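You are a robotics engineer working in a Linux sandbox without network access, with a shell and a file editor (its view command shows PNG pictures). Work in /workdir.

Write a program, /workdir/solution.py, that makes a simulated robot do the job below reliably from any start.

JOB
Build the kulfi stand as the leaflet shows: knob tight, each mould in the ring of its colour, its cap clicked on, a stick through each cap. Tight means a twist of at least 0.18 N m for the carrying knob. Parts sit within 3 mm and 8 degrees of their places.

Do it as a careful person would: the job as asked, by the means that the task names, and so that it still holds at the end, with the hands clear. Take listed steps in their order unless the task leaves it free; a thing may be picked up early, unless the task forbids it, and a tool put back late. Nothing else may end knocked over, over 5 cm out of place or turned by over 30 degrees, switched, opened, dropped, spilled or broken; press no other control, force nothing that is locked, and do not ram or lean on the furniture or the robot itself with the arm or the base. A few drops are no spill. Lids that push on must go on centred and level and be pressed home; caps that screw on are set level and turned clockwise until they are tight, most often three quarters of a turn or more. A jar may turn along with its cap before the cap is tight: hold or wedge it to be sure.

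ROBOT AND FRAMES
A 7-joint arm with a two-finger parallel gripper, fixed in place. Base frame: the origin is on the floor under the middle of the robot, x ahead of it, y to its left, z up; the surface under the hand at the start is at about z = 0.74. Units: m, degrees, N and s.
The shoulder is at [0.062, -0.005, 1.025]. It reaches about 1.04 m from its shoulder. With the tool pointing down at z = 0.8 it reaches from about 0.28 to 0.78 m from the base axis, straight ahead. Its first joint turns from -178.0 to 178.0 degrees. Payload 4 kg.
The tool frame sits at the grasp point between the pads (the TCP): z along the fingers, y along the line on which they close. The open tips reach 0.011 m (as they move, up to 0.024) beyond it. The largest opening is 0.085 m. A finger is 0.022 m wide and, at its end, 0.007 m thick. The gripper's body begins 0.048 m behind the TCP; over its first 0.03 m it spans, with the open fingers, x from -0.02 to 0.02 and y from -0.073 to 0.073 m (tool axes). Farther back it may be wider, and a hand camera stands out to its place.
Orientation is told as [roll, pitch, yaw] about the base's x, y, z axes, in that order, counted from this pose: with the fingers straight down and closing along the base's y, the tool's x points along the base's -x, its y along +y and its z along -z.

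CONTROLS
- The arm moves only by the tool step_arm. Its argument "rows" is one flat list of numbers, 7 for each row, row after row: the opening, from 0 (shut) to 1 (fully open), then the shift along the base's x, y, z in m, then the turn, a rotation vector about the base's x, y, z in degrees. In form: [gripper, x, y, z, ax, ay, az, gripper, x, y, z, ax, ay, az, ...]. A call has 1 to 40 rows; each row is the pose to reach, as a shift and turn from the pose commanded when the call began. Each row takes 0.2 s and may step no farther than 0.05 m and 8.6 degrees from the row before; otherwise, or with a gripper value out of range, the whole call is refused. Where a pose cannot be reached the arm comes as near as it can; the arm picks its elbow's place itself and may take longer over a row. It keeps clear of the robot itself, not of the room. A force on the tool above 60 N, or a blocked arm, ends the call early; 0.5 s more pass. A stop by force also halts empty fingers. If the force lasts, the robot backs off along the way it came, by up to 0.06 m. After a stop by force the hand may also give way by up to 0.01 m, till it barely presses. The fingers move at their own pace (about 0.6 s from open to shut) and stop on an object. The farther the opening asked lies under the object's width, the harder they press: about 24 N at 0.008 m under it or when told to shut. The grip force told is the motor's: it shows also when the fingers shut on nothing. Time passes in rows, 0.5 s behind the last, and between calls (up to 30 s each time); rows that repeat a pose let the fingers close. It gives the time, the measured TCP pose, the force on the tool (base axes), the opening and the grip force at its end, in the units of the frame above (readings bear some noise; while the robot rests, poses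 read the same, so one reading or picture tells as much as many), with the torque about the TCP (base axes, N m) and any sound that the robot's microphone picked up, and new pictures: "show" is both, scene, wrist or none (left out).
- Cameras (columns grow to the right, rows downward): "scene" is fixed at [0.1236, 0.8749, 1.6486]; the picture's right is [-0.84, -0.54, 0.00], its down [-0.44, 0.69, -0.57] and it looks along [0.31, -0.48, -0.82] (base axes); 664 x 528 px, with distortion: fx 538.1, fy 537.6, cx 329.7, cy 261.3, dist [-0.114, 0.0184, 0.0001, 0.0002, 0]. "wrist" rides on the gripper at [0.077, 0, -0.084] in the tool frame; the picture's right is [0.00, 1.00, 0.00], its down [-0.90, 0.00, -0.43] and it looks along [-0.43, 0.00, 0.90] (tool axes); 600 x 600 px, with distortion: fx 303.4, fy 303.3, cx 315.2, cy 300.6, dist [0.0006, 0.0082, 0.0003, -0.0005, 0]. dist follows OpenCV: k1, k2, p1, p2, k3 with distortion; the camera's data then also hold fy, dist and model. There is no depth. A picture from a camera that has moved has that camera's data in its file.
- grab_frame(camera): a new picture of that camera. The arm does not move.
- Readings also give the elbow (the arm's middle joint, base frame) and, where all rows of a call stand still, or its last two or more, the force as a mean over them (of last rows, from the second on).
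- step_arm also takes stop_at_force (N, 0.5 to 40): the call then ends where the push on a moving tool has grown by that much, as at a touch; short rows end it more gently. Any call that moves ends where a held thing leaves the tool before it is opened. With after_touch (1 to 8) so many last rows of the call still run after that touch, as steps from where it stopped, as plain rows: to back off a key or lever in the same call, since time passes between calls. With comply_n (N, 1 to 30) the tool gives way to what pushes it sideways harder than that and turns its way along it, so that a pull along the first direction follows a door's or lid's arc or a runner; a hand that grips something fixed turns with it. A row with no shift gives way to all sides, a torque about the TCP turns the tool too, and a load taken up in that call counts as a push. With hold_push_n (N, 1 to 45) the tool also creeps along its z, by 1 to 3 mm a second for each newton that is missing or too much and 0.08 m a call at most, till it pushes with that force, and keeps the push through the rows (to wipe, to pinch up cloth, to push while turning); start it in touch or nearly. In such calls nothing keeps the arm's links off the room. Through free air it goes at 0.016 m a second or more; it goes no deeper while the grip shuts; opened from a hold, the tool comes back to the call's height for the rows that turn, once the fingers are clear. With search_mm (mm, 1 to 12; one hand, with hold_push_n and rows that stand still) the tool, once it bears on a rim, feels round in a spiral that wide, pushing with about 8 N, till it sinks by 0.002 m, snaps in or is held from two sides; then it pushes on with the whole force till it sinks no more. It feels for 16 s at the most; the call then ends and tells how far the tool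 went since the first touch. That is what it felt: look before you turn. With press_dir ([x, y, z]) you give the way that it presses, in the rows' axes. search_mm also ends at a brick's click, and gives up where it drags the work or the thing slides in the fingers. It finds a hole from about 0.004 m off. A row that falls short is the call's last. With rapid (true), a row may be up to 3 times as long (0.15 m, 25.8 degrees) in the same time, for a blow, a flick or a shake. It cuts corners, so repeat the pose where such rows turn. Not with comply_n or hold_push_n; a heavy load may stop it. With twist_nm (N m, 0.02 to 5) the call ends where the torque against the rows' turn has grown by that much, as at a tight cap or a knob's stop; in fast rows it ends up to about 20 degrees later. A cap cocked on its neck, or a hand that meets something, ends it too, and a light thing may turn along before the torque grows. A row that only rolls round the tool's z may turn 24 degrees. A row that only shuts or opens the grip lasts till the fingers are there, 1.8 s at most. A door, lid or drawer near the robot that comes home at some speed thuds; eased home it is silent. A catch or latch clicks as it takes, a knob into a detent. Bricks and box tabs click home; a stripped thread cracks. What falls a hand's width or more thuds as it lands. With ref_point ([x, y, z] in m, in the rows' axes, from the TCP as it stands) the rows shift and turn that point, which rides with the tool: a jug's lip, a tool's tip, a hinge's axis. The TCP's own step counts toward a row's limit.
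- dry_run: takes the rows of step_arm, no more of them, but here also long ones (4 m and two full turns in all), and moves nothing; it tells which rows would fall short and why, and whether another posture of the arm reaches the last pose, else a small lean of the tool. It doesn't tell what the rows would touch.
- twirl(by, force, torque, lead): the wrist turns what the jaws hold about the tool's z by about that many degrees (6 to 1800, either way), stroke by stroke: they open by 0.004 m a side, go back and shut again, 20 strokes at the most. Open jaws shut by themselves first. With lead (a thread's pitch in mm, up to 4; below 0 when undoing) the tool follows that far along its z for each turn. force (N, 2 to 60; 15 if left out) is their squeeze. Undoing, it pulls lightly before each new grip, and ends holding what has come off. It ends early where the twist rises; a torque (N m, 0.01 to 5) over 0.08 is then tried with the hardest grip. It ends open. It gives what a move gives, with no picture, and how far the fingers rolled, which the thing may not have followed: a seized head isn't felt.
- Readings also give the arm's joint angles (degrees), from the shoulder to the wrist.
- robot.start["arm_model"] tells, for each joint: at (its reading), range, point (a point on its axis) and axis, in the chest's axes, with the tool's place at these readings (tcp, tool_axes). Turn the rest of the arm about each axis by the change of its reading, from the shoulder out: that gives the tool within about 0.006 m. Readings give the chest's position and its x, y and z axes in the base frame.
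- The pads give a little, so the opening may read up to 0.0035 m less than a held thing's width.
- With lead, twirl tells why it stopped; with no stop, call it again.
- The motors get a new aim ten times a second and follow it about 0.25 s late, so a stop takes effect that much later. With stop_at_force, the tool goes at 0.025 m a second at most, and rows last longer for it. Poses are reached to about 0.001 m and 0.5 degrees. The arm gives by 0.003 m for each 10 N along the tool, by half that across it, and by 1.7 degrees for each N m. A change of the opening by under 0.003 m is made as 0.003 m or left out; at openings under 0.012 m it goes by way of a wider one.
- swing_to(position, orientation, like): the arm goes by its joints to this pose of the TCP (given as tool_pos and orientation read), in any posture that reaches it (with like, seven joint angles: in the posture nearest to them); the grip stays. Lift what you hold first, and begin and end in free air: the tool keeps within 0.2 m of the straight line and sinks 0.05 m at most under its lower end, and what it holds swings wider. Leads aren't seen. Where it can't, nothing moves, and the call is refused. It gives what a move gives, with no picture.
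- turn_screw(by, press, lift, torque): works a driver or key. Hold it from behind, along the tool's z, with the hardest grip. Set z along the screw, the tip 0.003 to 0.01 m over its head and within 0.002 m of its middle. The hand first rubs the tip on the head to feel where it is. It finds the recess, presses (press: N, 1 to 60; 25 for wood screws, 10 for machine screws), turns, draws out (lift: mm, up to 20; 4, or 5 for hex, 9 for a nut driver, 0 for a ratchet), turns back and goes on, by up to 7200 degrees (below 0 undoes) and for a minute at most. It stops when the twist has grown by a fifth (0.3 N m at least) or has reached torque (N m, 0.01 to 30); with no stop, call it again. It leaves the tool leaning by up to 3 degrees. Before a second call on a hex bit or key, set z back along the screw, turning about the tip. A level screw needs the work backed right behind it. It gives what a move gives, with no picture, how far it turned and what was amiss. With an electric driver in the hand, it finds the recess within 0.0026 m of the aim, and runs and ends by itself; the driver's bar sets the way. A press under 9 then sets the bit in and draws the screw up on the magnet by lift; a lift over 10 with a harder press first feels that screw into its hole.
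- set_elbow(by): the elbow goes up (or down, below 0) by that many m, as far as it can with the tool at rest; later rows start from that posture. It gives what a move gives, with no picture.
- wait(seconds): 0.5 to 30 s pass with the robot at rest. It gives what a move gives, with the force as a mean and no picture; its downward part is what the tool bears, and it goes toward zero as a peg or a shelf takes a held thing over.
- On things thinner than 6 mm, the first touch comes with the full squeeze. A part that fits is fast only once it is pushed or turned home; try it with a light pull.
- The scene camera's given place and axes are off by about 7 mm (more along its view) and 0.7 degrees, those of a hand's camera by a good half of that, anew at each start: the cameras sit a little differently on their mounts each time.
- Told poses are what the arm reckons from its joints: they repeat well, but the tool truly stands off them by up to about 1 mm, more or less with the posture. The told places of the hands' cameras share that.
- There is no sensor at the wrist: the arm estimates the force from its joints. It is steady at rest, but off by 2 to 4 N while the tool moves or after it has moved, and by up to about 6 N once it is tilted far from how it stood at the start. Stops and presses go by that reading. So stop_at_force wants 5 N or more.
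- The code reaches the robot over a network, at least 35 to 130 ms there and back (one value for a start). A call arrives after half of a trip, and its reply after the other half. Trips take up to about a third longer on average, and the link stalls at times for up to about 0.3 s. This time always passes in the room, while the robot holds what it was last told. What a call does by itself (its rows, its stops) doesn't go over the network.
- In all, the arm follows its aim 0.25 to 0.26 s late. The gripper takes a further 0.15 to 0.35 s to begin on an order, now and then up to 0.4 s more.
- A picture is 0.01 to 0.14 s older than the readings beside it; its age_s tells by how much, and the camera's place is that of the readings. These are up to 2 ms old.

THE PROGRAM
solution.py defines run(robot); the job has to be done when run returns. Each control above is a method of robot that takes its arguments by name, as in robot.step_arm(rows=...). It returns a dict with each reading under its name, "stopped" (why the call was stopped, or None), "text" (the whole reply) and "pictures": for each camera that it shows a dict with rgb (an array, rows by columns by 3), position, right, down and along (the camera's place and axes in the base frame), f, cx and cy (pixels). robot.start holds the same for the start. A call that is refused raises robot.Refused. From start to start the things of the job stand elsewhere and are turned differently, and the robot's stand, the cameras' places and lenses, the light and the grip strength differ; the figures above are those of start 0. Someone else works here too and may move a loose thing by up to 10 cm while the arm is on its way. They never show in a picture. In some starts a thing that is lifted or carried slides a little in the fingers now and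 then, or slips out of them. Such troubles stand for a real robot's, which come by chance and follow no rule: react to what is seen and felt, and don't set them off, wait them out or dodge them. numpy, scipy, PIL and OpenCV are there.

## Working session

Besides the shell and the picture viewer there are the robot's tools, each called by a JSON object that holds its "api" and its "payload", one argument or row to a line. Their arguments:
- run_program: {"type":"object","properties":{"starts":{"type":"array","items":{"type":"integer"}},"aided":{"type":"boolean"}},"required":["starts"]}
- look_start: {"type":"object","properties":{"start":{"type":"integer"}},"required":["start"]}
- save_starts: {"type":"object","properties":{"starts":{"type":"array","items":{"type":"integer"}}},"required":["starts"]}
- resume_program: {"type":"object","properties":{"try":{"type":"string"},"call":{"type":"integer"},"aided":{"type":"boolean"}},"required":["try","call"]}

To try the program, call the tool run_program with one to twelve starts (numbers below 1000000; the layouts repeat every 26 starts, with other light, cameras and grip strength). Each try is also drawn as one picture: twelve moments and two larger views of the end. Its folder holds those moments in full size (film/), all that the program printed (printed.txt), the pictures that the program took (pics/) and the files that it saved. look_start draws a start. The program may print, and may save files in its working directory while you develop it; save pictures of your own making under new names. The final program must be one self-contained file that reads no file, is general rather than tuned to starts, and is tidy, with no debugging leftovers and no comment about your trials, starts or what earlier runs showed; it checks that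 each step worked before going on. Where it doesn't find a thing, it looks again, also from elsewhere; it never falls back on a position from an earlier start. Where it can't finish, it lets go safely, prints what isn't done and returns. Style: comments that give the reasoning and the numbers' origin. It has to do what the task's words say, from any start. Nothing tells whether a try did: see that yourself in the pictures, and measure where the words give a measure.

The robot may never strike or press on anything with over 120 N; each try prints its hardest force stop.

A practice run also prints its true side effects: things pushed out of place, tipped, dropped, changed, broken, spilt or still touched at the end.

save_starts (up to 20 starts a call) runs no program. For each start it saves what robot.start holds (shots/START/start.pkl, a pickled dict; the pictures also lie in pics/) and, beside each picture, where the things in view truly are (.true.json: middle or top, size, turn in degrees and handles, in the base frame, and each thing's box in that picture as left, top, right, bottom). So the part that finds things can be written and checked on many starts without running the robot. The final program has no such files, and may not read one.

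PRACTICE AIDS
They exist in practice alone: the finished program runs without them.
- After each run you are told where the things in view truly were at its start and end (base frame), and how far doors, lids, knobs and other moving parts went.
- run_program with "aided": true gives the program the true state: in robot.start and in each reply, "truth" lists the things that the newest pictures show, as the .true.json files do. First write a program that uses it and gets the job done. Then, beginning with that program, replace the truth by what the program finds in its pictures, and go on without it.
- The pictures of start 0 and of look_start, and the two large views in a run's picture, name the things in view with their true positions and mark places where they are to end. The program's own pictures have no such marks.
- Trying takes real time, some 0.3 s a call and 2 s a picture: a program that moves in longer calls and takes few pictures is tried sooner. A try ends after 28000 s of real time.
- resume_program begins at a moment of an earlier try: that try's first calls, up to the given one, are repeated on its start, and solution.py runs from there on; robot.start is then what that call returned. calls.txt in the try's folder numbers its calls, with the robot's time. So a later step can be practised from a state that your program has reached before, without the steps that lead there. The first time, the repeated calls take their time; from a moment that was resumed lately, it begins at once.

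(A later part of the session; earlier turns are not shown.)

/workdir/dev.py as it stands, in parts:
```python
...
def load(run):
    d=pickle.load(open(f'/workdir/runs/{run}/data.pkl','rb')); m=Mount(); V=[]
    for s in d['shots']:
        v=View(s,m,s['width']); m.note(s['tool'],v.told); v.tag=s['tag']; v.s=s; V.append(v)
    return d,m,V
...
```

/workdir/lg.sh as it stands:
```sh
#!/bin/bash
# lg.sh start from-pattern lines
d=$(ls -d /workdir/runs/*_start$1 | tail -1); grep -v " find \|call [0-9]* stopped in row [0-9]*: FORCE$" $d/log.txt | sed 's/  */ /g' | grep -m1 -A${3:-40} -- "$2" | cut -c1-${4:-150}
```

```bash
cd /workdir; sed -n '433,516p' runs/024_start52/log.txt | sed 's/  */ /g' | cut -c1-190
```

```text
1590.8 == stick for the red cap final cost 0.7 slant 0 w 5/19 tcp [ 0. 0. 120.] call 723
1605.5 close pic 180 [-1. 0.6 0. -1. 0.1 0. ] sup 0.29/0.35 seen 0.4 err [-75. 0.5 -2.9] tilt 10.6/2 0.0
1607.6 close pic 181 [16.7 1.5 0.2 -1.9 7.5 0. ] sup 0.29/0.13 seen 0.9 err [-57.4 1.4 -2.7] tilt 7.1/2 0.0
1607.6 SETBACK something has been moved F [-1. -0.1 -1. ]
1607.6 around stick for the red cap F [-1. -0.1 -1. ]
1621.3 find stick for the red cap [0.46 0.83 0.99 3.49] [509. 382. 742.] err [-0.1 0.1 -1.1] tilt 90.0/90 pic 185
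1621.3 == stick for the red cap final cost 3.9 slant 45 w 5/19 tcp [-22. 0. 120.] call 738
1634.7 close pic 186 [ 1.5 -0. -0. 0. 0. -0. ] sup 0.83/0.83 seen 1.0 err [ 1.4 0.1 -1.1] tilt 90.0/90 0.98
1636.8 close pic 187 [-0.1 -0.1 0.2 0. 0. 0. ] sup 0.87/0.87 seen 2.0 err [ 1.3 0. -0.9] tilt 90.0/90 0.99
1638.6 at grasp [-0.46 -0.33 0.34] F [-1.5 -0.8 -0.7]
1640.1 call 744 stopped in row 5: FORCE
1642.2 closed 5.6 36.6 F [-1.9 -1. -1.1]
1656.4 held pic 188 [0. 0. 0. 0. 0. 0.] sup 0.40/0.40 seen 0.2 err [ 0. 0. -0.2] tilt 1.9/2
1656.4 stand pic 188 [-0.2 -0.3 0.1 0. 0. 0.3] sup 0.32/0.26 seen 0.8 err [-0.7 -1.3 0.1] tilt 0.0/0
1656.4 carrier pic 188 [-0.2 -0.4 0. 0.2 -0.1 0. ] sup 0.12/0.31 seen 0.4 err [-3.3 -3.7 -2. ] tilt 1.6/21
1661.6 held pic 189 [0. 0. 0. 0. 0. 0.] sup 0.44/0.44 seen 0.2 err [-0.1 0.3 -0.6] tilt 0.3/1
1661.6 stand pic 189 [ 0.3 0.3 0.4 0. 0. -0.2] sup 0.53/0.53 seen 6.7 err [-0.3 -0.9 0.4] tilt 0.0/0
1661.6 carrier pic 189 [ 2.1 -1.8 0. 3.2 4.7 0. ] sup 0.28/0.09 seen 0.5 err [-1.7 -4. -1.9] tilt 4.9/21
1666.2 call 754 stopped in row 14: FORCE
1666.2 lowered -5.0 [ 0.41 0.33 75. ] F [-0.9 0. -2.1]
1667.9 call 755 stopped in row 5: FORCE
1667.9 lowered -5.0 [ 0.91 -0.27 74.4 ] F [-1.6 -0.8 -1.7]
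1669.6 held pic 190 [0. 0. 0. 0. 0. 0.] sup 0.61/0.61 seen 0.3 err [ 0.9 0.2 -1. ] tilt 0.6/1
1669.6 stand pic 190 [ 0.2 0. 0.6 0. 0. -0.1] sup 0.54/0.54 seen 5.9 err [-0.2 -0.9 0.6] tilt 0.0/0
1669.6 carrier pic 190 [ 0. -0. 0. 0. 0. 0.] sup 0.08/0.00 seen 0.1 err [-2.5 -2.8 -2. ] tilt 1.4/22
1673.7 call 758 stopped in row 13: FORCE
1673.7 lowered -5.0 [-0.82 -0.44 74.91] F [-1.5 -1.3 -0.9]
1675.3 call 759 stopped in row 5: FORCE
1675.3 lowered -5.0 [ 0.28 0.26 73.71] F [-1.8 -0.9 -2.4]
1677.0 held pic 191 [0. 0. 0. 0. 0. 0.] sup 0.49/0.49 seen 0.3 err [-0.2 -0.5 -2.4] tilt 1.6/1
1677.0 stand pic 191 [-0.2 -0. 0.6 0. 0. 0.1] sup 0.54/0.54 seen 5.8 err [-0.4 -0.9 0.6] tilt 0.0/0
1677.0 carrier pic 191 [0. 0. 0. 0. 0. 0.] sup 0.00/0.00 seen 0.0 err [-2.7 -2.9 -2. ] tilt 1.4/22
1681.2 call 762 stopped in row 14: FORCE
1681.2 lowered -5.0 [-0.14 0.06 73.81] F [-1.5 0.6 -1.9]
1682.7 call 763 stopped in row 5: FORCE
1682.7 lowered -5.0 [ 0.16 0.06 73.11] F [-1.2 0.2 -1.1]
1684.5 held pic 192 [0. 0. 0. 0. 0. 0.] sup 0.26/0.26 seen 0.5 err [12.6 -5.7 3.8] tilt 15.1/1
1684.5 SETBACK the stick for the red cap has slid in the fingers F [-1.3 -1. -1.6]
1686.2 held pic 193 [0. 0. 0. 0. 0. 0.] sup 0.47/0.47 seen 0.3 err [ 7. -2.6 0.1] tilt 7.7/1
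1690.8 held pic 194 [0. 0. 0. 0. 0. 0.] sup 0.35/0.35 seen 0.3 err [-0. 1.5 -2.5] tilt 7.7/8
1690.8 SETBACK the stick for the red cap has slid in the fingers F [-0.8 -0.7 -2. ]
1692.6 held pic 195 [0. 0. 0. 0. 0. 0.] sup 0.81/0.81 seen 0.4 err [ 0.1 0.3 -2.5] tilt 7.9/8
1695.6 held pic 196 [0. 0. 0. 0. 0. 0.] sup 0.73/0.73 seen 0.5 err [ 0.3 -1. -2.5] tilt 0.6/1
1695.6 stand pic 196 [ 0.1 -0. 0.6 0. 0. -0. ] sup 0.53/0.53 seen 6.0 err [-0.3 -1. 0.6] tilt 0.0/0
1695.6 carrier pic 196 [ 0.4 -0.1 0. 0. 0.2 0. ] sup 0.07/0.07 seen 0.2 err [-2.2 -3. -2. ] tilt 1.3/22
1698.6 held pic 197 [0. 0. 0. 0. 0. 0.] sup 0.64/0.64 seen 0.5 err [-0.1 -0.4 -2.4] tilt 0.2/0
1698.6 stand pic 197 [ 0. 0.1 0.8 0. 0. -0. ] sup 0.53/0.53 seen 12.0 err [-0.3 -0.9 0.8] tilt 0.0/0
1698.6 carrier pic 197 [ 0.1 -0.4 0. 0.2 0.1 0. ] sup 0.10/0.05 seen 0.4 err [-2.5 -3.2 -2. ] tilt 1.4/22
1703.4 call 777 stopped in row 14: FORCE
1703.4 lowered -5.0 [-0.11 0.29 72.61] F [-2. -0.3 -0.9]
1704.9 call 778 stopped in row 5: FORCE
1704.9 lowered -5.0 [ 0.39 -0.71 72.31] F [-2.2 -0.3 -1.2]
1706.6 held pic 198 [0. 0. 0. 0. 0. 0.] sup 0.72/0.72 seen 0.4 err [-0.2 -0.4 -3.7] tilt 1.3/1
1706.6 stand pic 198 [-0.1 -0. 0.5 0. 0. 0. ] sup 0.54/0.55 seen 5.9 err [-0.3 -1. 0.5] tilt 0.0/0
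1706.6 carrier pic 198 [-0. 0. -0. -0. -0. 0.] sup 0.02/0.02 seen 0.1 err [-2.7 -2.8 -2. ] tilt 1.4/22
1710.8 call 781 stopped in row 14: FORCE
1710.8 lowered -5.0 [-0.51 0.09 71.33] F [-1. -0.1 -1.6]
1712.3 call 782 stopped in row 5: FORCE
1712.3 lowered -5.0 [ 0.29 0.89 71.43] F [-1.8 -1.4 -0.9]
1714.0 held pic 199 [0. 0. 0. 0. 0. 0.] sup 0.70/0.70 seen 0.3 err [-0. -0.8 -4.5] tilt 0.8/1
1714.0 stand pic 199 [-0.3 -0.1 0.4 0. 0. -0. ] sup 0.54/0.54 seen 5.8 err [-0.7 -1.1 0.4] tilt 0.0/0
1714.0 carrier pic 199 [ 0. -0. 0. 0. 0. 0.] sup 0.03/0.03 seen 0.1 err [-2.9 -3. -2. ] tilt 1.4/22
1718.2 call 785 stopped in row 14: FORCE
1718.2 lowered -5.0 [ 0.23 -0.79 70.95] F [-1.6 -0.3 -1. ]
1719.7 call 786 stopped in row 5: FORCE
1719.7 lowered -5.0 [ 0.03 0.11 70.55] F [-1. -0.5 -1.8]
1721.3 held pic 200 [0. 0. 0. 0. 0. 0.] sup 0.15/0.15 seen 0.4 err [13.8 -7.7 2.6] tilt 16.1/2
1721.3 SETBACK the stick for the red cap has slid in the fingers F [-1.6 -0.6 -2.1]
1723.1 held pic 201 [0. 0. 0. 0. 0. 0.] sup 0.33/0.33 seen 0.5 err [13.5 -8.2 2.6] tilt 15.9/2
1727.3 aim off 1.8 0.4 F [-1.5 -1.2 -1.9]
1728.1 held pic 202 [0. 0. 0. 0. 0. 0.] sup 0.03/0.03 seen 0.1 err [ 16.2 1.2 -23.4] tilt 0.3/18
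1728.1 SETBACK the stick for the red cap has slid in the fingers F [-1.5 -1.3 -2. ]
1729.8 held pic 203 [0. 0. 0. 0. 0. 0.] sup 0.03/0.03 seen 0.1 err [ 16.1 1.3 -23.5] tilt 0.3/18
1733.1 held pic 204 [0. 0. 0. 0. 0. 0.] sup 0.06/0.06 seen 0.1 err [ 15.7 3.7 -23.3] tilt 0.1/18
1733.1 stand pic 204 [ 0.2 -0.1 0.3 0. 0. -0.2] sup 0.50/0.50 seen 7.4 err [-0.5 -1.2 0.3] tilt 0.0/0
1733.1 carrier pic 204 [ 0.3 -0.9 0. 0.6 0.4 0. ] sup 0.42/0.43 seen 1.4 err [-2.4 -3.8 -2. ] tilt 1.3/22
1736.3 held pic 205 [0. 0. 0. 0. 0. 0.] sup 0.02/0.02 seen 0.1 err [ 15. 3.4 -24.2] tilt 0.1/18
1736.3 stand pic 205 [ 0.1 0. 0.4 0. 0. -0. ] sup 0.52/0.52 seen 14.4 err [-0.3 -1.2 0.4] tilt 0.0/0
1736.3 carrier pic 205 [-0. -0. -0. 0.6 -0.3 0. ] sup 0.43/0.46 seen 2.5 err [-2.2 -3.6 -2. ] tilt 1.9/22
1743.3 call 801 stopped in row 26: FORCE
1743.3 lowered -5.0 [ 1.66 -0.48 15.74] F [-0.4 -0.8 -1.5]
1746.3 lowered -5.0 [-1.64 -0.38 -4.66] F [-1.5 -0.1 -1.8]
1750.5 stand pic 206 [0. 0.4 0.6 0. 0. 0. ] sup 0.62/0.62 seen 6.1 err [-0.3 -0.8 0.6] tilt 0.0/0
1750.5 placed pic 206 [-1.3 -0.6 2.9 1.5 -8.5 0. ] sup 0.42/0.11 seen 0.4 err [-73.5 -3.1 1.4] tilt 8.6/2 3.6
```

```bash
cd /workdir; sed -n '556,600p' runs/024_start52/log.txt | sed 's/  */ /g' | cut -c1-190; echo; sed -n '355,364p;386,413p' runs/024_start58/log.txt | sed 's/  */ /g' | cut -c1-190
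```

```text
1877.3 carrier pic 222 [ 0.2 0. 0. 0. -0.1 0. ] sup 0.57/0.53 seen 0.4 err [-0.1 -0.5 -0. ] tilt 0.1/1
1886.6 call 866 stopped in row 34: FORCE
1886.6 lowered -5.0 [ 1. -0.35 -0.78] F [ 0.9 -1.6 0.8]
1890.4 stand pic 223 [-0.1 -0.2 0.1 0. 0. 0. ] sup 0.64/0.65 seen 5.3 err [-0.1 -1.4 0.1] tilt 0.0/0
1890.4 placed pic 223 [-0. -0.1 -0. 0.1 -0. 0. ] sup 0.79/0.81 seen 0.4 err [-0.2 -1.6 -1.7] tilt 0.1/179 0.0
1890.4 final look F [-0.7 -2.2 -0.2]
1906.0 stand pic 227 [ 0.1 0.4 -0.1 0. 0. 0. ] sup 0.50/0.50 seen 33.9 err [-0.1 -1. -0.1] tilt 0.0/0
1906.0 carrier pic 227 [ 0.4 -0.6 -0.4 -1.5 -0.1 0. ] sup 0.42/0.43 seen 5.1 err [-0.7 -0.4 -0.5] tilt 0.4/1
1906.0 placed pic 227 [ 0.8 -0. 0.4 -0.4 -1. 0. ] sup 0.87/0.88 seen 1.7 err [-0.3 -0.7 -1.4] tilt 1.0/1 1.0
1906.0 carrier pic 227 [-0.1 0.4 -0.2 1.2 0.7 0. ] sup 0.44/0.44 seen 5.4 err [-0.4 -0.5 -0.3] tilt 1.2/1
1906.0 placed pic 227 [-0.6 -0.4 -0.3 -0.2 0.3 0. ] sup 0.78/0.78 seen 1.7 err [-0. -0.8 -1.1] tilt 0.5/179 1.1
1906.0 carrier pic 227 [-0.4 0.2 -0.4 0.5 0.1 0. ] sup 0.41/0.41 seen 5.2 err [-0.4 0.1 -0.4] tilt 0.4/0
1906.0 placed pic 227 [-0.5 0.4 -0.1 0.1 0.6 0. ] sup 0.75/0.74 seen 1.8 err [-0.6 -0.8 -1.7] tilt 0.6/179 0.5
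1906.0 == stick for the red cap final cost 0.6 slant 0 w 5/19 tcp [ 0. 0. 133.] call 879
1916.1 close pic 228 [-0. -0.3 -0. -0.2 -0. 0. ] sup 0.28/0.37 seen 0.4 err [-1.5 68.6 1.4] tilt 8.6/179 0.0
1916.1 SETBACK something has been moved F [-0.9 -0.6 -1.7]
1916.1 around stick for the red cap F [-0.9 -0.6 -1.7]
1928.3 find stick for the red cap [0.23 0.55 0.78 3.77] [543. 198. 748.] err [-68. -13.6 5.2] tilt 90.0/90 pic 232
1928.3 == stick for the red cap final cost inf call 890
1928.3 SETBACK there is no way to grip the stick for the red cap F [-1. -0.7 -1.8]
1928.3 around stick for the red cap F [-1. -0.7 -1.8]
1947.4 find stick for the red cap [0.45 0.7 1. 4. ] [611. 212. 742.] err [-0. 0.2 -1.1] tilt 90.0/90 pic 236
1947.4 == stick for the red cap final cost inf call 899
1947.4 SETBACK there is no way to grip the stick for the red cap F [-0.7 -0.3 -3.6]
1947.4 around stick for the red cap F [-0.7 -0.3 -3.6]
1968.3 find stick for the red cap [0.44 0.69 1. 4. ] [611. 212. 742.] err [-0.2 0.1 -0.8] tilt 90.0/90 pic 240
1968.3 == stick for the red cap final cost inf call 908
1968.3 SETBACK there is no way to grip the stick for the red cap F [-0.6 -0.9 -1.8]
1968.3 around stick for the red cap F [-0.6 -0.9 -1.8]
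1990.0 find stick for the red cap [0.44 0.67 0.99 4. ] [611. 212. 743.] err [ 0. 0.2 -0.4] tilt 90.0/90 pic 244
1990.0 == stick for the yellow cap final cost 0.6 slant 0 w 5/19 tcp [ 0. 0. 133.] call 917
2003.5 close pic 245 [-1.9 -1.2 0. 1.2 -0.5 0. ] sup 0.84/0.58 seen 0.4 err [-1.7 -2.3 -8. ] tilt 0.9/179 0.94
2005.6 close pic 246 [-0.1 -0. 0. 0.1 0.1 0. ] sup 0.78/0.79 seen 0.7 err [-1.8 -2.3 -8. ] tilt 0.9/179 0.97
2007.8 at grasp [-0.3 -0.29 -0.02] F [-0.8 -0.6 -0.9]
2009.3 closed 5.2 36.9 F [-0.9 -0.6 -0.9]
2015.7 held pic 247 [0. 0. 0. 0. 0. 0.] sup 0.87/0.87 seen 0.7 err [-3.1 -1.7 -7.1] tilt 0.8/179
2015.7 stand pic 247 [ 0. 0.4 -0.2 0. 0. 0. ] sup 0.49/0.49 seen 8.2 err [-0.1 -0.6 -0.2] tilt 0.0/0
2015.7 carrier pic 247 [ 0.2 0.5 0. -0.2 -0.3 0. ] sup 0.48/0.47 seen 1.5 err [-0.1 0.3 -0.3] tilt 1.0/1
2018.9 held pic 248 [0. 0. 0. 0. 0. 0.] sup 0.85/0.85 seen 0.7 err [-2.8 -1.7 -7.6] tilt 0.4/179
2018.9 stand pic 248 [ 0. -0. 0. 0. 0. 0.] sup 0.53/0.53 seen 14.8 err [-0.1 -0.6 0. ] tilt 0.0/0
2018.9 carrier pic 248 [ 0.2 0. 0. -0. -0.5 0. ] sup 0.51/0.52 seen 2.6 err [ 0.2 0.2 -0.3] tilt 1.2/1
2028.1 lowered -5.0 [-0.43 -0.28 -5.74] F [-2. 0.2 -0.1]
2031.5 stand pic 249 [ 0.2 -0.1 0.8 0. 0. 0.1] sup 0.62/0.63 seen 5.8 err [ 0.1 -0.8 0.8] tilt 0.0/0
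2031.5 placed pic 249 [-0.1 -0.2 0. 0.6 -0.2 0. ] sup 0.82/0.84 seen 0.4 err [-0.3 0. -2. ] tilt 0.6/180 0.5
2031.5 == stick for the red cap final cost inf call 934

1449.8 SETBACK there is no way to grip the stick for the blue cap F [-1.7 -1.7 0.6]
1449.8 final look F [-1.7 -1.7 0.6]
1471.6 stand pic 159 [-0.1 -0.2 -0.1 0. 0. -0.2] sup 0.58/0.58 seen 34.6 err [-0.6 -1.1 -0.1] tilt 0.0/0
1471.6 carrier pic 159 [-0.5 0.9 0. 1.9 0.7 0. ] sup 0.42/0.42 seen 5.3 err [-0.9 -0.6 -0. ] tilt 0.2/0
1471.6 placed pic 159 [-0.4 0.2 -0. 0.3 0.4 0. ] sup 0.80/0.80 seen 1.8 err [-0.6 -1.1 -0.7] tilt 0.3/0 0.8
1471.6 carrier pic 159 [-0.1 0.3 -0.2 1.1 0.6 0. ] sup 0.48/0.48 seen 5.3 err [ 0.3 -2.5 -0.5] tilt 3.1/0
1471.6 placed pic 159 [-0.5 -0.3 0.4 -0.2 0.9 0. ] sup 0.79/0.80 seen 1.7 err [-1.1 -0.7 -0.5] tilt 1.2/0 1.6
1471.6 carrier pic 159 [-0.3 0.2 -0.1 0.9 0.2 0. ] sup 0.47/0.47 seen 5.4 err [-0.8 -0.6 -0.2] tilt 0.5/0
1471.6 placed pic 159 [-0.9 -0.2 0.1 -0.2 1.2 0. ] sup 0.83/0.84 seen 1.7 err [-0.9 0.1 -1.6] tilt 0.9/1 1.0
1471.6 around stick for the blue cap F [-1.9 -1.9 1.3]
1572.4 == stick for the green cap final cost 0.8 slant 4 w 5/19 tcp [ -1. 0. 134.] call 663
1586.4 close pic 180 [ 0.5 -0.3 -0. 0. 0.3 0. ] sup 0.81/0.83 seen 0.4 err [ 0.1 -1.1 -7.1] tilt 0.6/0 0.82
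1588.6 close pic 181 [ 0. -0. 0.1 -0.1 0. 0. ] sup 0.76/0.74 seen 0.7 err [ 0.1 -1.2 -7. ] tilt 0.5/0 0.82
1590.8 at grasp [ 0.28 -0.72 0.06] F [-0.5 -0.4 3. ]
1592.2 closed 5.8 23.4 F [-0.5 -0.4 3.2]
1598.7 held pic 182 [0. 0. 0. 0. 0. 0.] sup 0.84/0.84 seen 0.6 err [-1. -0.4 -7.6] tilt 1.3/0
1598.7 stand pic 182 [ 0.3 0.2 0.1 0. 0. -0.1] sup 0.61/0.61 seen 5.6 err [-0.3 -0.9 0.1] tilt 0.0/0
1598.7 carrier pic 182 [-0.2 -0.2 -0.1 -0.3 -0.4 0. ] sup 0.49/0.51 seen 1.6 err [-0.9 -0.8 -0.1] tilt 0.7/0
1601.8 held pic 183 [0. 0. 0. 0. 0. 0.] sup 0.82/0.82 seen 0.6 err [-1.3 -0.2 -7.2] tilt 0.3/1
1601.8 stand pic 183 [ 0.1 0.1 -0.1 0. 0. 0. ] sup 0.62/0.62 seen 10.2 err [-0.2 -0.8 -0.1] tilt 0.0/0
1601.8 carrier pic 183 [ 0. -0.2 -0.1 -0.5 -0.1 0. ] sup 0.50/0.52 seen 2.9 err [-0.7 -1. -0.2] tilt 1.1/0
1610.9 lowered -5.0 [ 0.19 -0.75 -5.35] F [ 0.4 -2.9 1.5]
1614.3 stand pic 184 [-0.3 0.3 -0.3 0. 0. -0. ] sup 0.77/0.77 seen 3.1 err [-0.5 -0.5 -0.3] tilt 0.0/0
1614.3 placed pic 184 [-0.5 0.2 0. -0.4 -0.9 0. ] sup 0.88/0.88 seen 0.4 err [-1. 0.3 -1.8] tilt 1.0/2 0.9
1614.3 == stick for the yellow cap final cost 0.6 slant 0 w 5/19 tcp [ 0. 0. 133.] call 680
1624.2 close pic 185 [-0.9 -1.7 0. 0.6 -0.8 0. ] sup 0.85/0.62 seen 0.4 err [-1.7 -1.6 -7.6] tilt 0.4/1 0.94
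1626.3 close pic 186 [ 0.1 0.1 0.2 -0. 0. 0. ] sup 0.79/0.83 seen 0.7 err [-1.6 -1.6 -7.5] tilt 0.4/1 0.97
1628.8 at grasp [ 0.27 -0.57 0.65] F [-0.7 -0.6 3.2]
1630.1 closed 5.8 24.1 F [-0.7 -0.5 3.2]
1636.6 held pic 187 [0. 0. 0. 0. 0. 0.] sup 0.86/0.86 seen 0.7 err [-3.5 -2. -7.6] tilt 0.8/1
1636.6 stand pic 187 [ 0.2 -0.5 -0.1 0. 0. 0.1] sup 0.56/0.56 seen 8.1 err [-0.2 -1.1 -0.1] tilt 0.0/0
1636.6 carrier pic 187 [-0. 0. 0. -0.3 -0. 0. ] sup 0.50/0.50 seen 1.5 err [-0.5 -0.6 -0.2] tilt 0.4/0
1639.7 held pic 188 [0. 0. 0. 0. 0. 0.] sup 0.83/0.83 seen 0.7 err [-3. -2.3 -7.1] tilt 0.1/0
1639.7 stand pic 188 [-0.1 0. 0. 0. 0. -0. ] sup 0.59/0.59 seen 15.2 err [-0.3 -1. 0. ] tilt 0.0/0
1639.7 carrier pic 188 [ 0. 0.1 0. -0. -0.1 0. ] sup 0.54/0.54 seen 2.6 err [-0.5 -0.5 -0.1] tilt 0.5/0
1648.8 lowered -5.0 [ 0.05 -0.9 -5.25] F [ 0.8 -1.9 2.1]
1652.1 stand pic 189 [0. 0. 0. 0. 0. 0.2] sup 0.71/0.71 seen 5.9 err [-0.3 -1. 0. ] tilt 0.0/0
1652.1 placed pic 189 [-0.3 -0.4 0. 0.1 -0.8 0. ] sup 0.80/0.78 seen 0.4 err [-1.1 -1. -1.7] tilt 0.8/1 0.6
```

```bash
cd /workdir; ./lg.sh 52 "== red cap" 75 190
```

```text
 807.8 == red cap final cost 2.4 slant 0 w 15/29 tcp [ 0. 0. 37.] call 338
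 814.9 close pic 67 [ 0.8 -0. 0.4 0. 0. 0. ] sup 0.79/0.80 seen 1.0 err [ 0.2 -0.2 0.7] tilt 0.0/0 0.99
 817.0 close pic 68 [-0.1 0. -0.3 0. 0. 0. ] sup 0.69/0.69 seen 1.9 err [ 0.1 -0.2 0.5] tilt 0.0/0 0.99
 818.8 at grasp [-0.27 -0.02 0.05] F [-0.2 -0.1 -0.3]
 820.1 closed 14.0 33.8 F [-0.1 -0.3 -0.2]
 827.1 call 348 stopped in row 10: the held thing left the tool
 827.1 aim off 51.58 0.55 F [-0.7 0.3 -1. ]
 827.1 SETBACK the arm stopped short (stopped in row 10: the held thing left the tool; the commanded pose is now the measured one) F [-0.7 0.3 -1. ]
 830.6 around red cap F [-0.4 0. -1.9]
 843.6 == red cap REST cost 10.2 slant 112 w 48/62 tcp [-14. 0. -10.] call 360
 860.6 close pic 73 [0.1 0.5 0.9 0. 0. 0. ] sup 0.65/0.55 seen 1.0 err [-0.2 -0.2 0.6] tilt 180.0/180 0.99
 862.7 close pic 74 [-0. 0. -0. 0. 0. 0.] sup 0.67/0.67 seen 1.7 err [-0.2 -0.2 0.6] tilt 180.0/180 0.99
 864.5 at grasp [ 0.16 -0.47 -0.05] F [-1.4 0.1 -2.4]
 865.8 closed 47.5 35.1 F [-1.3 0.2 -2. ]
 880.1 held pic 75 [-0.7 -0. 0.2 -0.1 1. 0. ] sup 0.54/0.55 seen 0.9 err [-0. -0.4 0. ] tilt 43.9/45
 883.0 lowered 0.0 [ 0.22 -0.51 -0.28] F [-2.3 -1. -2.7]
 886.3 around red cap F [-1.7 -0.6 -1.8]
 903.2 == red cap final cost 2.4 slant 0 w 15/29 tcp [ 0. 0. 37.] call 385
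 910.0 close pic 80 [ 0.4 -0. 0.3 0. 0. 0. ] sup 0.78/0.78 seen 1.0 err [-0.2 -0.3 -0.2] tilt 0.0/0 0.99
 912.2 close pic 81 [0.1 0.1 0.2 0. 0. 0. ] sup 0.42/0.42 seen 1.9 err [-35.1 -53.2 0. ] tilt 0.0/0 0.52
 912.2 confirm red cap [0. 0.] pic 81 err [-35.2 -53.3 -0.2] tilt 0.0/0
 912.2 SETBACK something has been moved F [-1.3 -1.1 -0.6]
 912.2 around red cap F [-1.3 -1.1 -0.6]
 926.8 == red cap final cost 2.4 slant 0 w 15/29 tcp [ 0. 0. 37.] call 399
 934.3 close pic 86 [0.4 0. 0.3 0. 0. 0. ] sup 0.75/0.75 seen 1.0 err [ 0.3 -0.2 -0.1] tilt 0.0/0 0.98
 936.5 close pic 87 [0.1 0.1 0.3 0. 0. 0. ] sup 0.69/0.69 seen 1.9 err [ 0.4 -0.1 0.1] tilt 0.0/0 0.99
 938.3 at grasp [0.56 0.05 0.2 ] F [-1. -0.1 -1.2]
 939.6 closed 14.8 34.9 F [-1. -0.1 -1.2]
 949.6 held pic 88 [-0.2 0.5 -0.3 0.2 -0.1 0. ] sup 0.57/0.58 seen 0.7 err [ 0.5 -0.2 0.1] tilt 0.1/0
 949.6 stand pic 88 [0.1 0.2 0.2 0. 0. 0.4] sup 0.73/0.73 seen 4.0 err [-0. -0.9 0.2] tilt 0.0/0
 949.6 carrier pic 88 [-0.4 0.1 0. 0. -0.3 0. ] sup 0.69/0.71 seen 0.2 err [ 0.2 -1. -0.2] tilt 1.0/0
 954.6 held pic 89 [ 0. 0.5 -0.1 0.3 0.6 0. ] sup 0.36/0.37 seen 0.7 err [ 0.5 -0.2 0.5] tilt 0.6/0
 954.6 stand pic 89 [-0. -0.1 0.2 0. 0. -0. ] sup 0.73/0.73 seen 7.8 err [-0. -1. 0.2] tilt 0.0/0
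 954.6 carrier pic 89 [-0.4 0.1 0. -0.1 -0.3 0. ] sup 0.73/0.74 seen 0.2 err [ 0.2 -1.1 -0.2] tilt 1.1/0
 961.0 lowered -5.0 [0.93 0.29 1.25] F [-0.8 0.1 0.1]
 965.7 call 418 heard: snap
 965.7 z 115.5 F [-0.9 -0.4 14.7] T [ 0.13 0.3 -0.16] w 14.8 pressed [ 1.5 1.4 12.2]
 970.0 stand pic 90 [-0.4 -0.1 -0.2 0. 0. 0.1] sup 0.69/0.70 seen 4.5 err [-0.4 -1. -0.2] tilt 0.0/0
 970.0 carrier pic 90 [ 0.1 -0.1 -0. 0.1 -0.1 0. ] sup 0.62/0.63 seen 0.7 err [ 0. 0.2 -0. ] tilt 0.2/0
 970.0 placed pic 90 [-0. 0. -0. 0.1 -0. 0. ] sup 0.63/0.63 seen 0.7 err [-0.1 0.2 0.3] tilt 0.3/0 0.0
 970.0 == yellow cap final cost 2.9 slant 8 w 15/29 tcp [ 1. 0. 38.] call 422
 980.5 close pic 91 [ 0.2 0.2 -0.4 0. 0. 0. ] sup 0.76/0.77 seen 1.0 err [-0.4 -0.4 -0.2] tilt 0.0/0 0.76
 982.6 close pic 92 [ 0.1 0.3 -0.2 0. 0. 0. ] sup 0.71/0.71 seen 1.8 err [-0.3 -0.1 -0.4] tilt 0.0/0 0.85
 984.5 at grasp [-1.36 -0.61 -0.62] F [-0.5 -1.1 -1.3]
 985.8 closed 14.8 32.9 F [-0.5 -1.1 -0.9]
 996.4 held pic 93 [ 0.1 0.6 -0. 1. -0.4 0. ] sup 0.67/0.66 seen 0.7 err [-0.4 -0.4 -0.5] tilt 1.0/0
 996.4 stand pic 93 [ 0. -0.1 -0.3 0. 0. -0.1] sup 0.72/0.72 seen 4.4 err [-0.4 -1.2 -0.3] tilt 0.0/0
 996.4 carrier pic 93 [ 0.3 0.1 -0. -0. 0.1 0. ] sup 0.79/0.78 seen 0.3 err [0.4 0.3 0. ] tilt 0.6/0
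1001.5 held pic 94 [0.6 0.7 0.2 0.7 0.6 0. ] sup 0.64/0.63 seen 0.7 err [-0.9 -0.9 0.1] tilt 1.1/1
1001.5 stand pic 94 [-0. -0.1 -0.2 0. 0. -0. ] sup 0.71/0.71 seen 8.3 err [-0.4 -1.3 -0.2] tilt 0.0/0
1001.5 carrier pic 94 [ 0.1 0.1 0. 0.1 -0.1 0. ] sup 0.80/0.80 seen 0.3 err [0.5 0.3 0. ] tilt 0.8/0
1006.7 lowered -5.0 [ 0.63 -0.31 1.03] F [-0.8 -0.9 0.1]
1012.4 call 443 heard: snap
1012.4 z 114.6 F [-0.5 -1.2 18.6] T [ 0.35 0.1 -0.11] w 14.8 pressed [ 2.2 1.6 14.42]
1016.8 stand pic 95 [ 0.2 0.1 -0.1 0. 0. 0. ] sup 0.70/0.70 seen 4.8 err [-0.2 -1.2 -0.1] tilt 0.0/0
1016.8 carrier pic 95 [ 0.5 -0. -0.1 -0.2 -0.3 0. ] sup 0.72/0.73 seen 0.7 err [-0.1 -0.8 -0.1] tilt 0.4/0
1016.8 placed pic 95 [-0. -0. -0.2 -0.2 -0.1 0. ] sup 0.72/0.71 seen 0.7 err [-0.4 -0.8 0.1] tilt 0.5/0 0.2
1016.8 == stick for the blue cap final cost 0.9 slant 4 w 5/19 tcp [ -1. 0. 121.] call 447
1026.0 aim off 1.71 0.23 F [-0.2 0.5 -0.8]
1026.8 close pic 96 [ 0.4 0.4 0. -0.2 -0. 0. ] sup 0.53/0.63 seen 0.8 err [-0.5 -0.4 0.8] tilt 0.6/0 0.98
1029.1 close pic 97 [ 0.4 -0.2 -0.2 -0.2 -0.2 0. ] sup 0.62/0.67 seen 1.5 err [-0. -0.6 0.6] tilt 0.6/0 0.99
1032.2 at grasp [ 0.16 0.06 -0.35] F [-1. 0.3 -1.6]
1033.6 closed 5.6 36.2 F [-1.1 0.3 -1.6]
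1042.9 held pic 98 [0. 0. 0. 0. 0. 0.] sup 0.79/0.79 seen 0.6 err [ 0.4 -0.3 0.3] tilt 0.4/0
1042.9 stand pic 98 [-0. 0. 0.5 0. 0. -0. ] sup 0.56/0.56 seen 5.1 err [-0.3 -1.2 0.5] tilt 0.0/0
1042.9 carrier pic 98 [-0.2 0.2 -0. 0.9 -0.1 0. ] sup 0.48/0.49 seen 1.5 err [-0. -0.6 -0.1] tilt 0.5/0
1046.1 held pic 99 [0. 0. 0. 0. 0. 0.] sup 0.84/0.84 seen 0.6 err [ 0.3 -0.8 -0.1] tilt 0.6/0
1046.1 stand pic 99 [ 0. 0.1 0.6 0. 0. -0. ] sup 0.63/0.63 seen 8.5 err [-0.2 -1.1 0.6] tilt 0.0/0
1046.1 carrier pic 99 [-0. 0.3 -0.1 0.8 -0.3 0. ] sup 0.59/0.58 seen 2.4 err [ 0. -0.1 -0.1] tilt 1.3/0
1055.0 lowered -5.0 [1.31 0.47 1.05] F [-1.5 -1.6 6.1]
1059.6 stand pic 100 [ 0.2 0.1 0.5 0. 0. -0.1] sup 0.70/0.70 seen 3.7 err [-0.1 -1. 0.5] tilt 0.0/0
1059.6 placed pic 100 [ 0.2 -0. -0. -0. 0.1 0. ] sup 0.81/0.81 seen 0.4 err [-0.6 -1.1 -0.8] tilt 0.1/0 0.4
1059.6 == stick for the green cap final cost 0.5 slant 0 w 5/19 tcp [ 0. 0. 120.] call 465
1066.9 close pic 101 [-0.3 -0.1 -0. 0.2 -0.1 0. ] sup 0.59/0.59 seen 0.8 err [-0.6 -0.3 0.7] tilt 0.1/0 0.98
1069.0 close pic 102 [ 0.4 0.2 -0.1 -0.2 -0.1 0. ] sup 0.65/0.65 seen 1.5 err [-0.2 -0.1 0.6] tilt 0.1/0 0.99
1072.0 at grasp [1.21 0.2 0.09] F [-0.4 -0.5 -0.5]
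```

```bash
cd /workdir; grep -n "TRUTH\|DROP\|heard" runs/024_start52/log.txt | cut -c1-160; sed -n '268,392p' runs/024_start52/log.txt | grep -v "FORCE$" | sed 's/  */ /g' | grep -v " stand pic\| close pic" | cut -c1-150; python - <<'E'
import pickle
d=pickle.load(open('runs/024_start52/dev.pkl','rb'))
last=None
for v in d['views']:
    if v['n']<1000 and v['n']>85:
        for t in v['truth'] or []:
            if t['name']=='red mould cap':
                if last is None or abs(t['tilt']-last)>2: print(v['n'],t['centre'],t['tilt']); last=t['tilt']
E
```

```text
139: 615.4    call 237 heard: thud
140: 615.4    DROP red mould [0.66 0.22 1.01]
186: 758.1    call 307 heard: snap
204: 803.0    call 334 heard: snap
248: 965.7    call 418 heard: snap
266:1012.4    call 443 heard: snap
291:1080.0    call 476 heard: thud
292:1080.0    DROP stick for the green cap [0.57 0.19 0.99]
313:1191.9    call 526 heard: thud
314:1191.9    DROP stick for the red cap [0.58 0.23 0.99]
374:1357.8    TRUTH moved red mould cap [0.592, 0.348, 0.827] [0.584, 0.344, 0.827] 19 pic 143
381:1368.7    call 615 heard: thud
389:1391.2    call 627 heard: thud|stopped in row 7: the held thing left the tool
1016.8 carrier pic 95 [ 0.5 -0. -0.1 -0.2 -0.3 0. ] sup 0.72/0.73 seen 0.7 err [-0.1 -0.8 -0.1] tilt 0.4/0
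1016.8 placed pic 95 [-0. -0. -0.2 -0.2 -0.1 0. ] sup 0.72/0.71 seen 0.7 err [-0.4 -0.8 0.1] tilt 0.5/0 0.2
1016.8 == stick for the blue cap final cost 0.9 slant 4 w 5/19 tcp [ -1. 0. 121.] call 447
1026.0 aim off 1.71 0.23 F [-0.2 0.5 -0.8]
1032.2 at grasp [ 0.16 0.06 -0.35] F [-1. 0.3 -1.6]
1033.6 closed 5.6 36.2 F [-1.1 0.3 -1.6]
1042.9 held pic 98 [0. 0. 0. 0. 0. 0.] sup 0.79/0.79 seen 0.6 err [ 0.4 -0.3 0.3] tilt 0.4/0
1042.9 carrier pic 98 [-0.2 0.2 -0. 0.9 -0.1 0. ] sup 0.48/0.49 seen 1.5 err [-0. -0.6 -0.1] tilt 0.5/0
1046.1 held pic 99 [0. 0. 0. 0. 0. 0.] sup 0.84/0.84 seen 0.6 err [ 0.3 -0.8 -0.1] tilt 0.6/0
1046.1 carrier pic 99 [-0. 0.3 -0.1 0.8 -0.3 0. ] sup 0.59/0.58 seen 2.4 err [ 0. -0.1 -0.1] tilt 1.3/0
1055.0 lowered -5.0 [1.31 0.47 1.05] F [-1.5 -1.6 6.1]
1059.6 placed pic 100 [ 0.2 -0. -0. -0. 0.1 0. ] sup 0.81/0.81 seen 0.4 err [-0.6 -1.1 -0.8] tilt 0.1/0 0.4
1059.6 == stick for the green cap final cost 0.5 slant 0 w 5/19 tcp [ 0. 0. 120.] call 465
1072.0 at grasp [1.21 0.2 0.09] F [-0.4 -0.5 -0.5]
1073.3 closed 5.6 36.3 F [-0.8 -0.5 -0.4]
1080.0 call 476 heard: thud
1080.0 DROP stick for the green cap [0.57 0.19 0.99]
1080.0 SETBACK dev drop F [-0.3 -0.7 -3.2]
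1084.3 around stick for the green cap F [-1. -0.2 -1.8]
1099.0 find stick for the green cap [0.45 0.73 1. 4. ] [611. 212. 742.] err [-0.1 0.2 -1. ] tilt 90.0/90 pic 106
1099.0 == stick for the green cap final cost inf call 488
1099.0 SETBACK there is no way to grip the stick for the green cap F [-1.2 -0.3 -1.8]
1099.0 around stick for the green cap F [-1.2 -0.3 -1.8]
1121.7 find stick for the green cap [0.43 0.7 1. 4. ] [611. 212. 742.] err [ 0.1 0.1 -0.7] tilt 90.0/90 pic 110
1121.7 == stick for the green cap final cost inf call 497
1121.7 SETBACK there is no way to grip the stick for the green cap F [-1.7 -1. -2.5]
1121.7 around stick for the green cap F [-1.7 -1. -2.5]
1143.8 find stick for the green cap [0.42 0.7 1. 4. ] [611. 212. 742.] err [ 0.1 0.2 -1.2] tilt 90.0/90 pic 114
1143.8 == stick for the green cap final cost inf call 506
1143.8 SETBACK there is no way to grip the stick for the green cap F [-1.2 -1. -2. ]
1143.8 around stick for the green cap F [-1.2 -1. -2. ]
1165.0 find stick for the green cap [0.42 0.69 1. 4. ] [611. 212. 742.] err [-0.1 0. -0.6] tilt 90.0/90 pic 118
1165.0 == stick for the red cap final cost 0.4 slant 0 w 5/19 tcp [ 0. 0. 120.] call 515
1183.4 at grasp [ 0.7 0.33 -0.07] F [-1.3 -0.3 -1. ]
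1185.1 closed 5.6 36.2 F [-1.3 -0.1 -1. ]
1191.9 call 526 heard: thud
1191.9 DROP stick for the red cap [0.58 0.23 0.99]
1191.9 SETBACK dev drop F [-0.2 -1.2 -1.4]
1196.3 around stick for the red cap F [-0.2 0.3 -1.9]
1209.7 grounded stick for the green cap 1.58 F [-1.7 -0.6 -2.2]
1209.7 find stick for the red cap [0.34 0.54 1. 4. ] [603. 185. 755.] err [ 0.1 -0. 2.3] tilt 90.0/90 pic 124
1209.7 == stick for the red cap REST cost 7.3 slant 90 w 5/11 tcp [-23. 0. 62.] call 538
1227.6 at grasp [ 0.08 -0.21 -0.06] F [-1. -0.4 -0.7]
1231.2 closed 5.2 37.0 F [-0.9 -1. -0.2]
1239.9 held pic 127 [0. 0. 0. 0. 0. 0.] sup 0.60/0.60 seen 0.6 err [ 1.4 -1.7 3.3] tilt 88.5/90
1243.3 lowered -4.0 [0.1 0.09 2.94] F [-0.9 -0.2 -1.4]
1245.8 == stick for the red cap final cost 3.9 slant 45 w 5/19 tcp [-22. 0. 120.] call 554
1258.8 at grasp [0.16 0.02 0.56] F [-1.1 -0.5 0.7]
1262.3 closed 5.2 36.6 F [-2.1 -1. -0.9]
1264.6 call 564 stopped in row 5: the held thing left the tool
1265.4 SETBACK the stick for the red cap is not in the fingers F [-1.4 -0.3 -1.8]
1268.8 around stick for the red cap F [-1. -0.3 -2.8]
1289.3 grounded stick for the green cap 3.0 F [ 0.3 -0.9 -0.9]
1289.3 find stick for the red cap [0.53 0.82 1. 4. ] [427. 306. 742.] err [-0.5 -0.1 -0.7] tilt 90.0/90 pic 133
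1289.3 == stick for the red cap final cost 3.9 slant 45 w 5/19 tcp [-22. 0. 120.] call 578
1303.4 at grasp [ 0.06 -0.09 0.62] F [-1.7 -1.3 -2.2]
1307.0 closed 5.2 36.8 F [-2.5 -1. -2.4]
1320.1 held pic 136 [0. 0. 0. 0. 0. 0.] sup 0.29/0.29 seen 0.4 err [ 1. -0.4 -0.8] tilt 0.7/180
1320.1 carrier pic 136 [ 0.5 -0.3 0. 0. -0.7 0. ] sup 0.56/0.56 seen 0.4 err [ 0.4 -1.5 -0. ] tilt 0.8/0
1325.4 held pic 137 [0. 0. 0. 0. 0. 0.] sup 0.49/0.49 seen 0.4 err [ 2. 0.2 -0.7] tilt 0.2/179
1325.4 carrier pic 137 [ 0.2 -0.2 0. 0.2 -0.5 0. ] sup 0.53/0.55 seen 0.5 err [ 0.9 -1.3 0. ] tilt 1.4/0
1329.5 lowered -5.0 [ 0.79 0.28 79.06] F [-1.7 -0.5 -0.8]
1331.8 lowered -5.0 [ 0.19 -0.32 78.46] F [-2.1 0. -2.4]
1333.2 held pic 138 [0. 0. 0. 0. 0. 0.] sup 0.41/0.41 seen 0.4 err [ 4.7 0. -2. ] tilt 2.1/176
1333.2 carrier pic 138 [-0.4 -0.9 -0. 0.4 -0.5 0. ] sup 0.39/0.52 seen 0.2 err [ 0.7 -1.8 0. ] tilt 2.0/0
1337.6 lowered -5.0 [-0.24 -0.31 70.01] F [-1.6 -0.7 -1.1]
1339.1 lowered -5.0 [ 0.66 -0.31 68.11] F [-2.3 0.5 -3.8]
1340.8 held pic 139 [0. 0. 0. 0. 0. 0.] sup 0.27/0.27 seen 0.4 err [ 7.7 -0.7 -3.9] tilt 1.4/173
1340.8 SETBACK the stick for the red cap has slid in the fingers F [-1.8 -1.5 -2.6]
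1342.5 held pic 140 [0. 0. 0. 0. 0. 0.] sup 0.37/0.37 seen 0.4 err [ 7.9 -0.3 -3.8] tilt 2.0/173
1345.9 held pic 141 [0. 0. 0. 0. 0. 0.] sup 0.27/0.27 seen 0.4 err [ 8.1 1.5 -3.3] tilt 0.1/172
1345.9 carrier pic 141 [ 0.1 -0.4 -0. 0.2 0. 0. ] sup 0.39/0.44 seen 0.2 err [ 0.1 -1.2 0. ] tilt 1.4/0
1349.0 held pic 142 [0. 0. 0. 0. 0. 0.] sup 0.31/0.31 seen 0.4 err [ 7.6 2. -3.7] tilt 0.0/172
1349.0 carrier pic 142 [-0.3 0.3 -0. -0.2 -0.4 0. ] sup 0.31/0.43 seen 0.4 err [-0.2 -0.5 0. ] tilt 1.7/0
1354.2 lowered -5.0 [-0.37 -0.07 66.66] F [-1.5 -1.2 -2.5]
1356.0 lowered -5.0 [ 2.43 0.13 59.36] F [-1.9 -1.8 -1.2]
1357.8 TRUTH moved red mould cap [0.592, 0.348, 0.827] [0.584, 0.344, 0.827] 19 pic 143
1357.8 held pic 143 [0. 0. 0. 0. 0. 0.] sup 0.36/0.36 seen 0.4 err [12.7 -0.2 -5.1] tilt 0.8/166
1357.8 carrier pic 143 [ 0.2 -0.6 0. 0.4 0.1 0. ] sup 0.20/0.36 seen 0.2 err [-1.7 -3.6 -2. ] tilt 1.5/19
1362.8 lowered -5.0 [ 0.84 0.86 56.86] F [-2.2 -1.7 -3.7]
1367.3 lowered -5.0 [-0.56 -0.04 -4.54] F [-2.7 -1. -1.1]
1368.7 call 615 heard: thud
1371.1 placed pic 144 [-1.1 1. -1.4 -5.1 -8.8 0. ] sup 0.49/0.00 seen 0.2 err [-74.1 -0.1 -2.9] tilt 10.1/2 2.3
1371.1 == stick for the yellow cap final cost 0.4 slant 0 w 5/19 tcp [ 0. 0. 120.] call 617
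1383.9 at grasp [-0.89 0.01 0.42] F [-0.2 -0.1 -1.5]
1385.3 closed 5.6 36.5 F [-0.2 -0.1 -1.5]
1391.2 call 627 heard: thud|stopped in row 7: the held thing left the tool
1391.2 aim off 85.66 8.77 F [-0.4 -1.7 -1.4]
1391.2 SETBACK the arm stopped short (stopped in row 7: the held thing left the tool; the commanded pose is now the measured one) F [-0.4 -1.7 -1.4]
1395.2 around stick for the yellow cap F [-0.2 0.3 -2.2]
86 [0.338, 0.568, 0.75] 0
143 [0.584, 0.344, 0.827] 19
190 [0.582, 0.346, 0.827] 22
```

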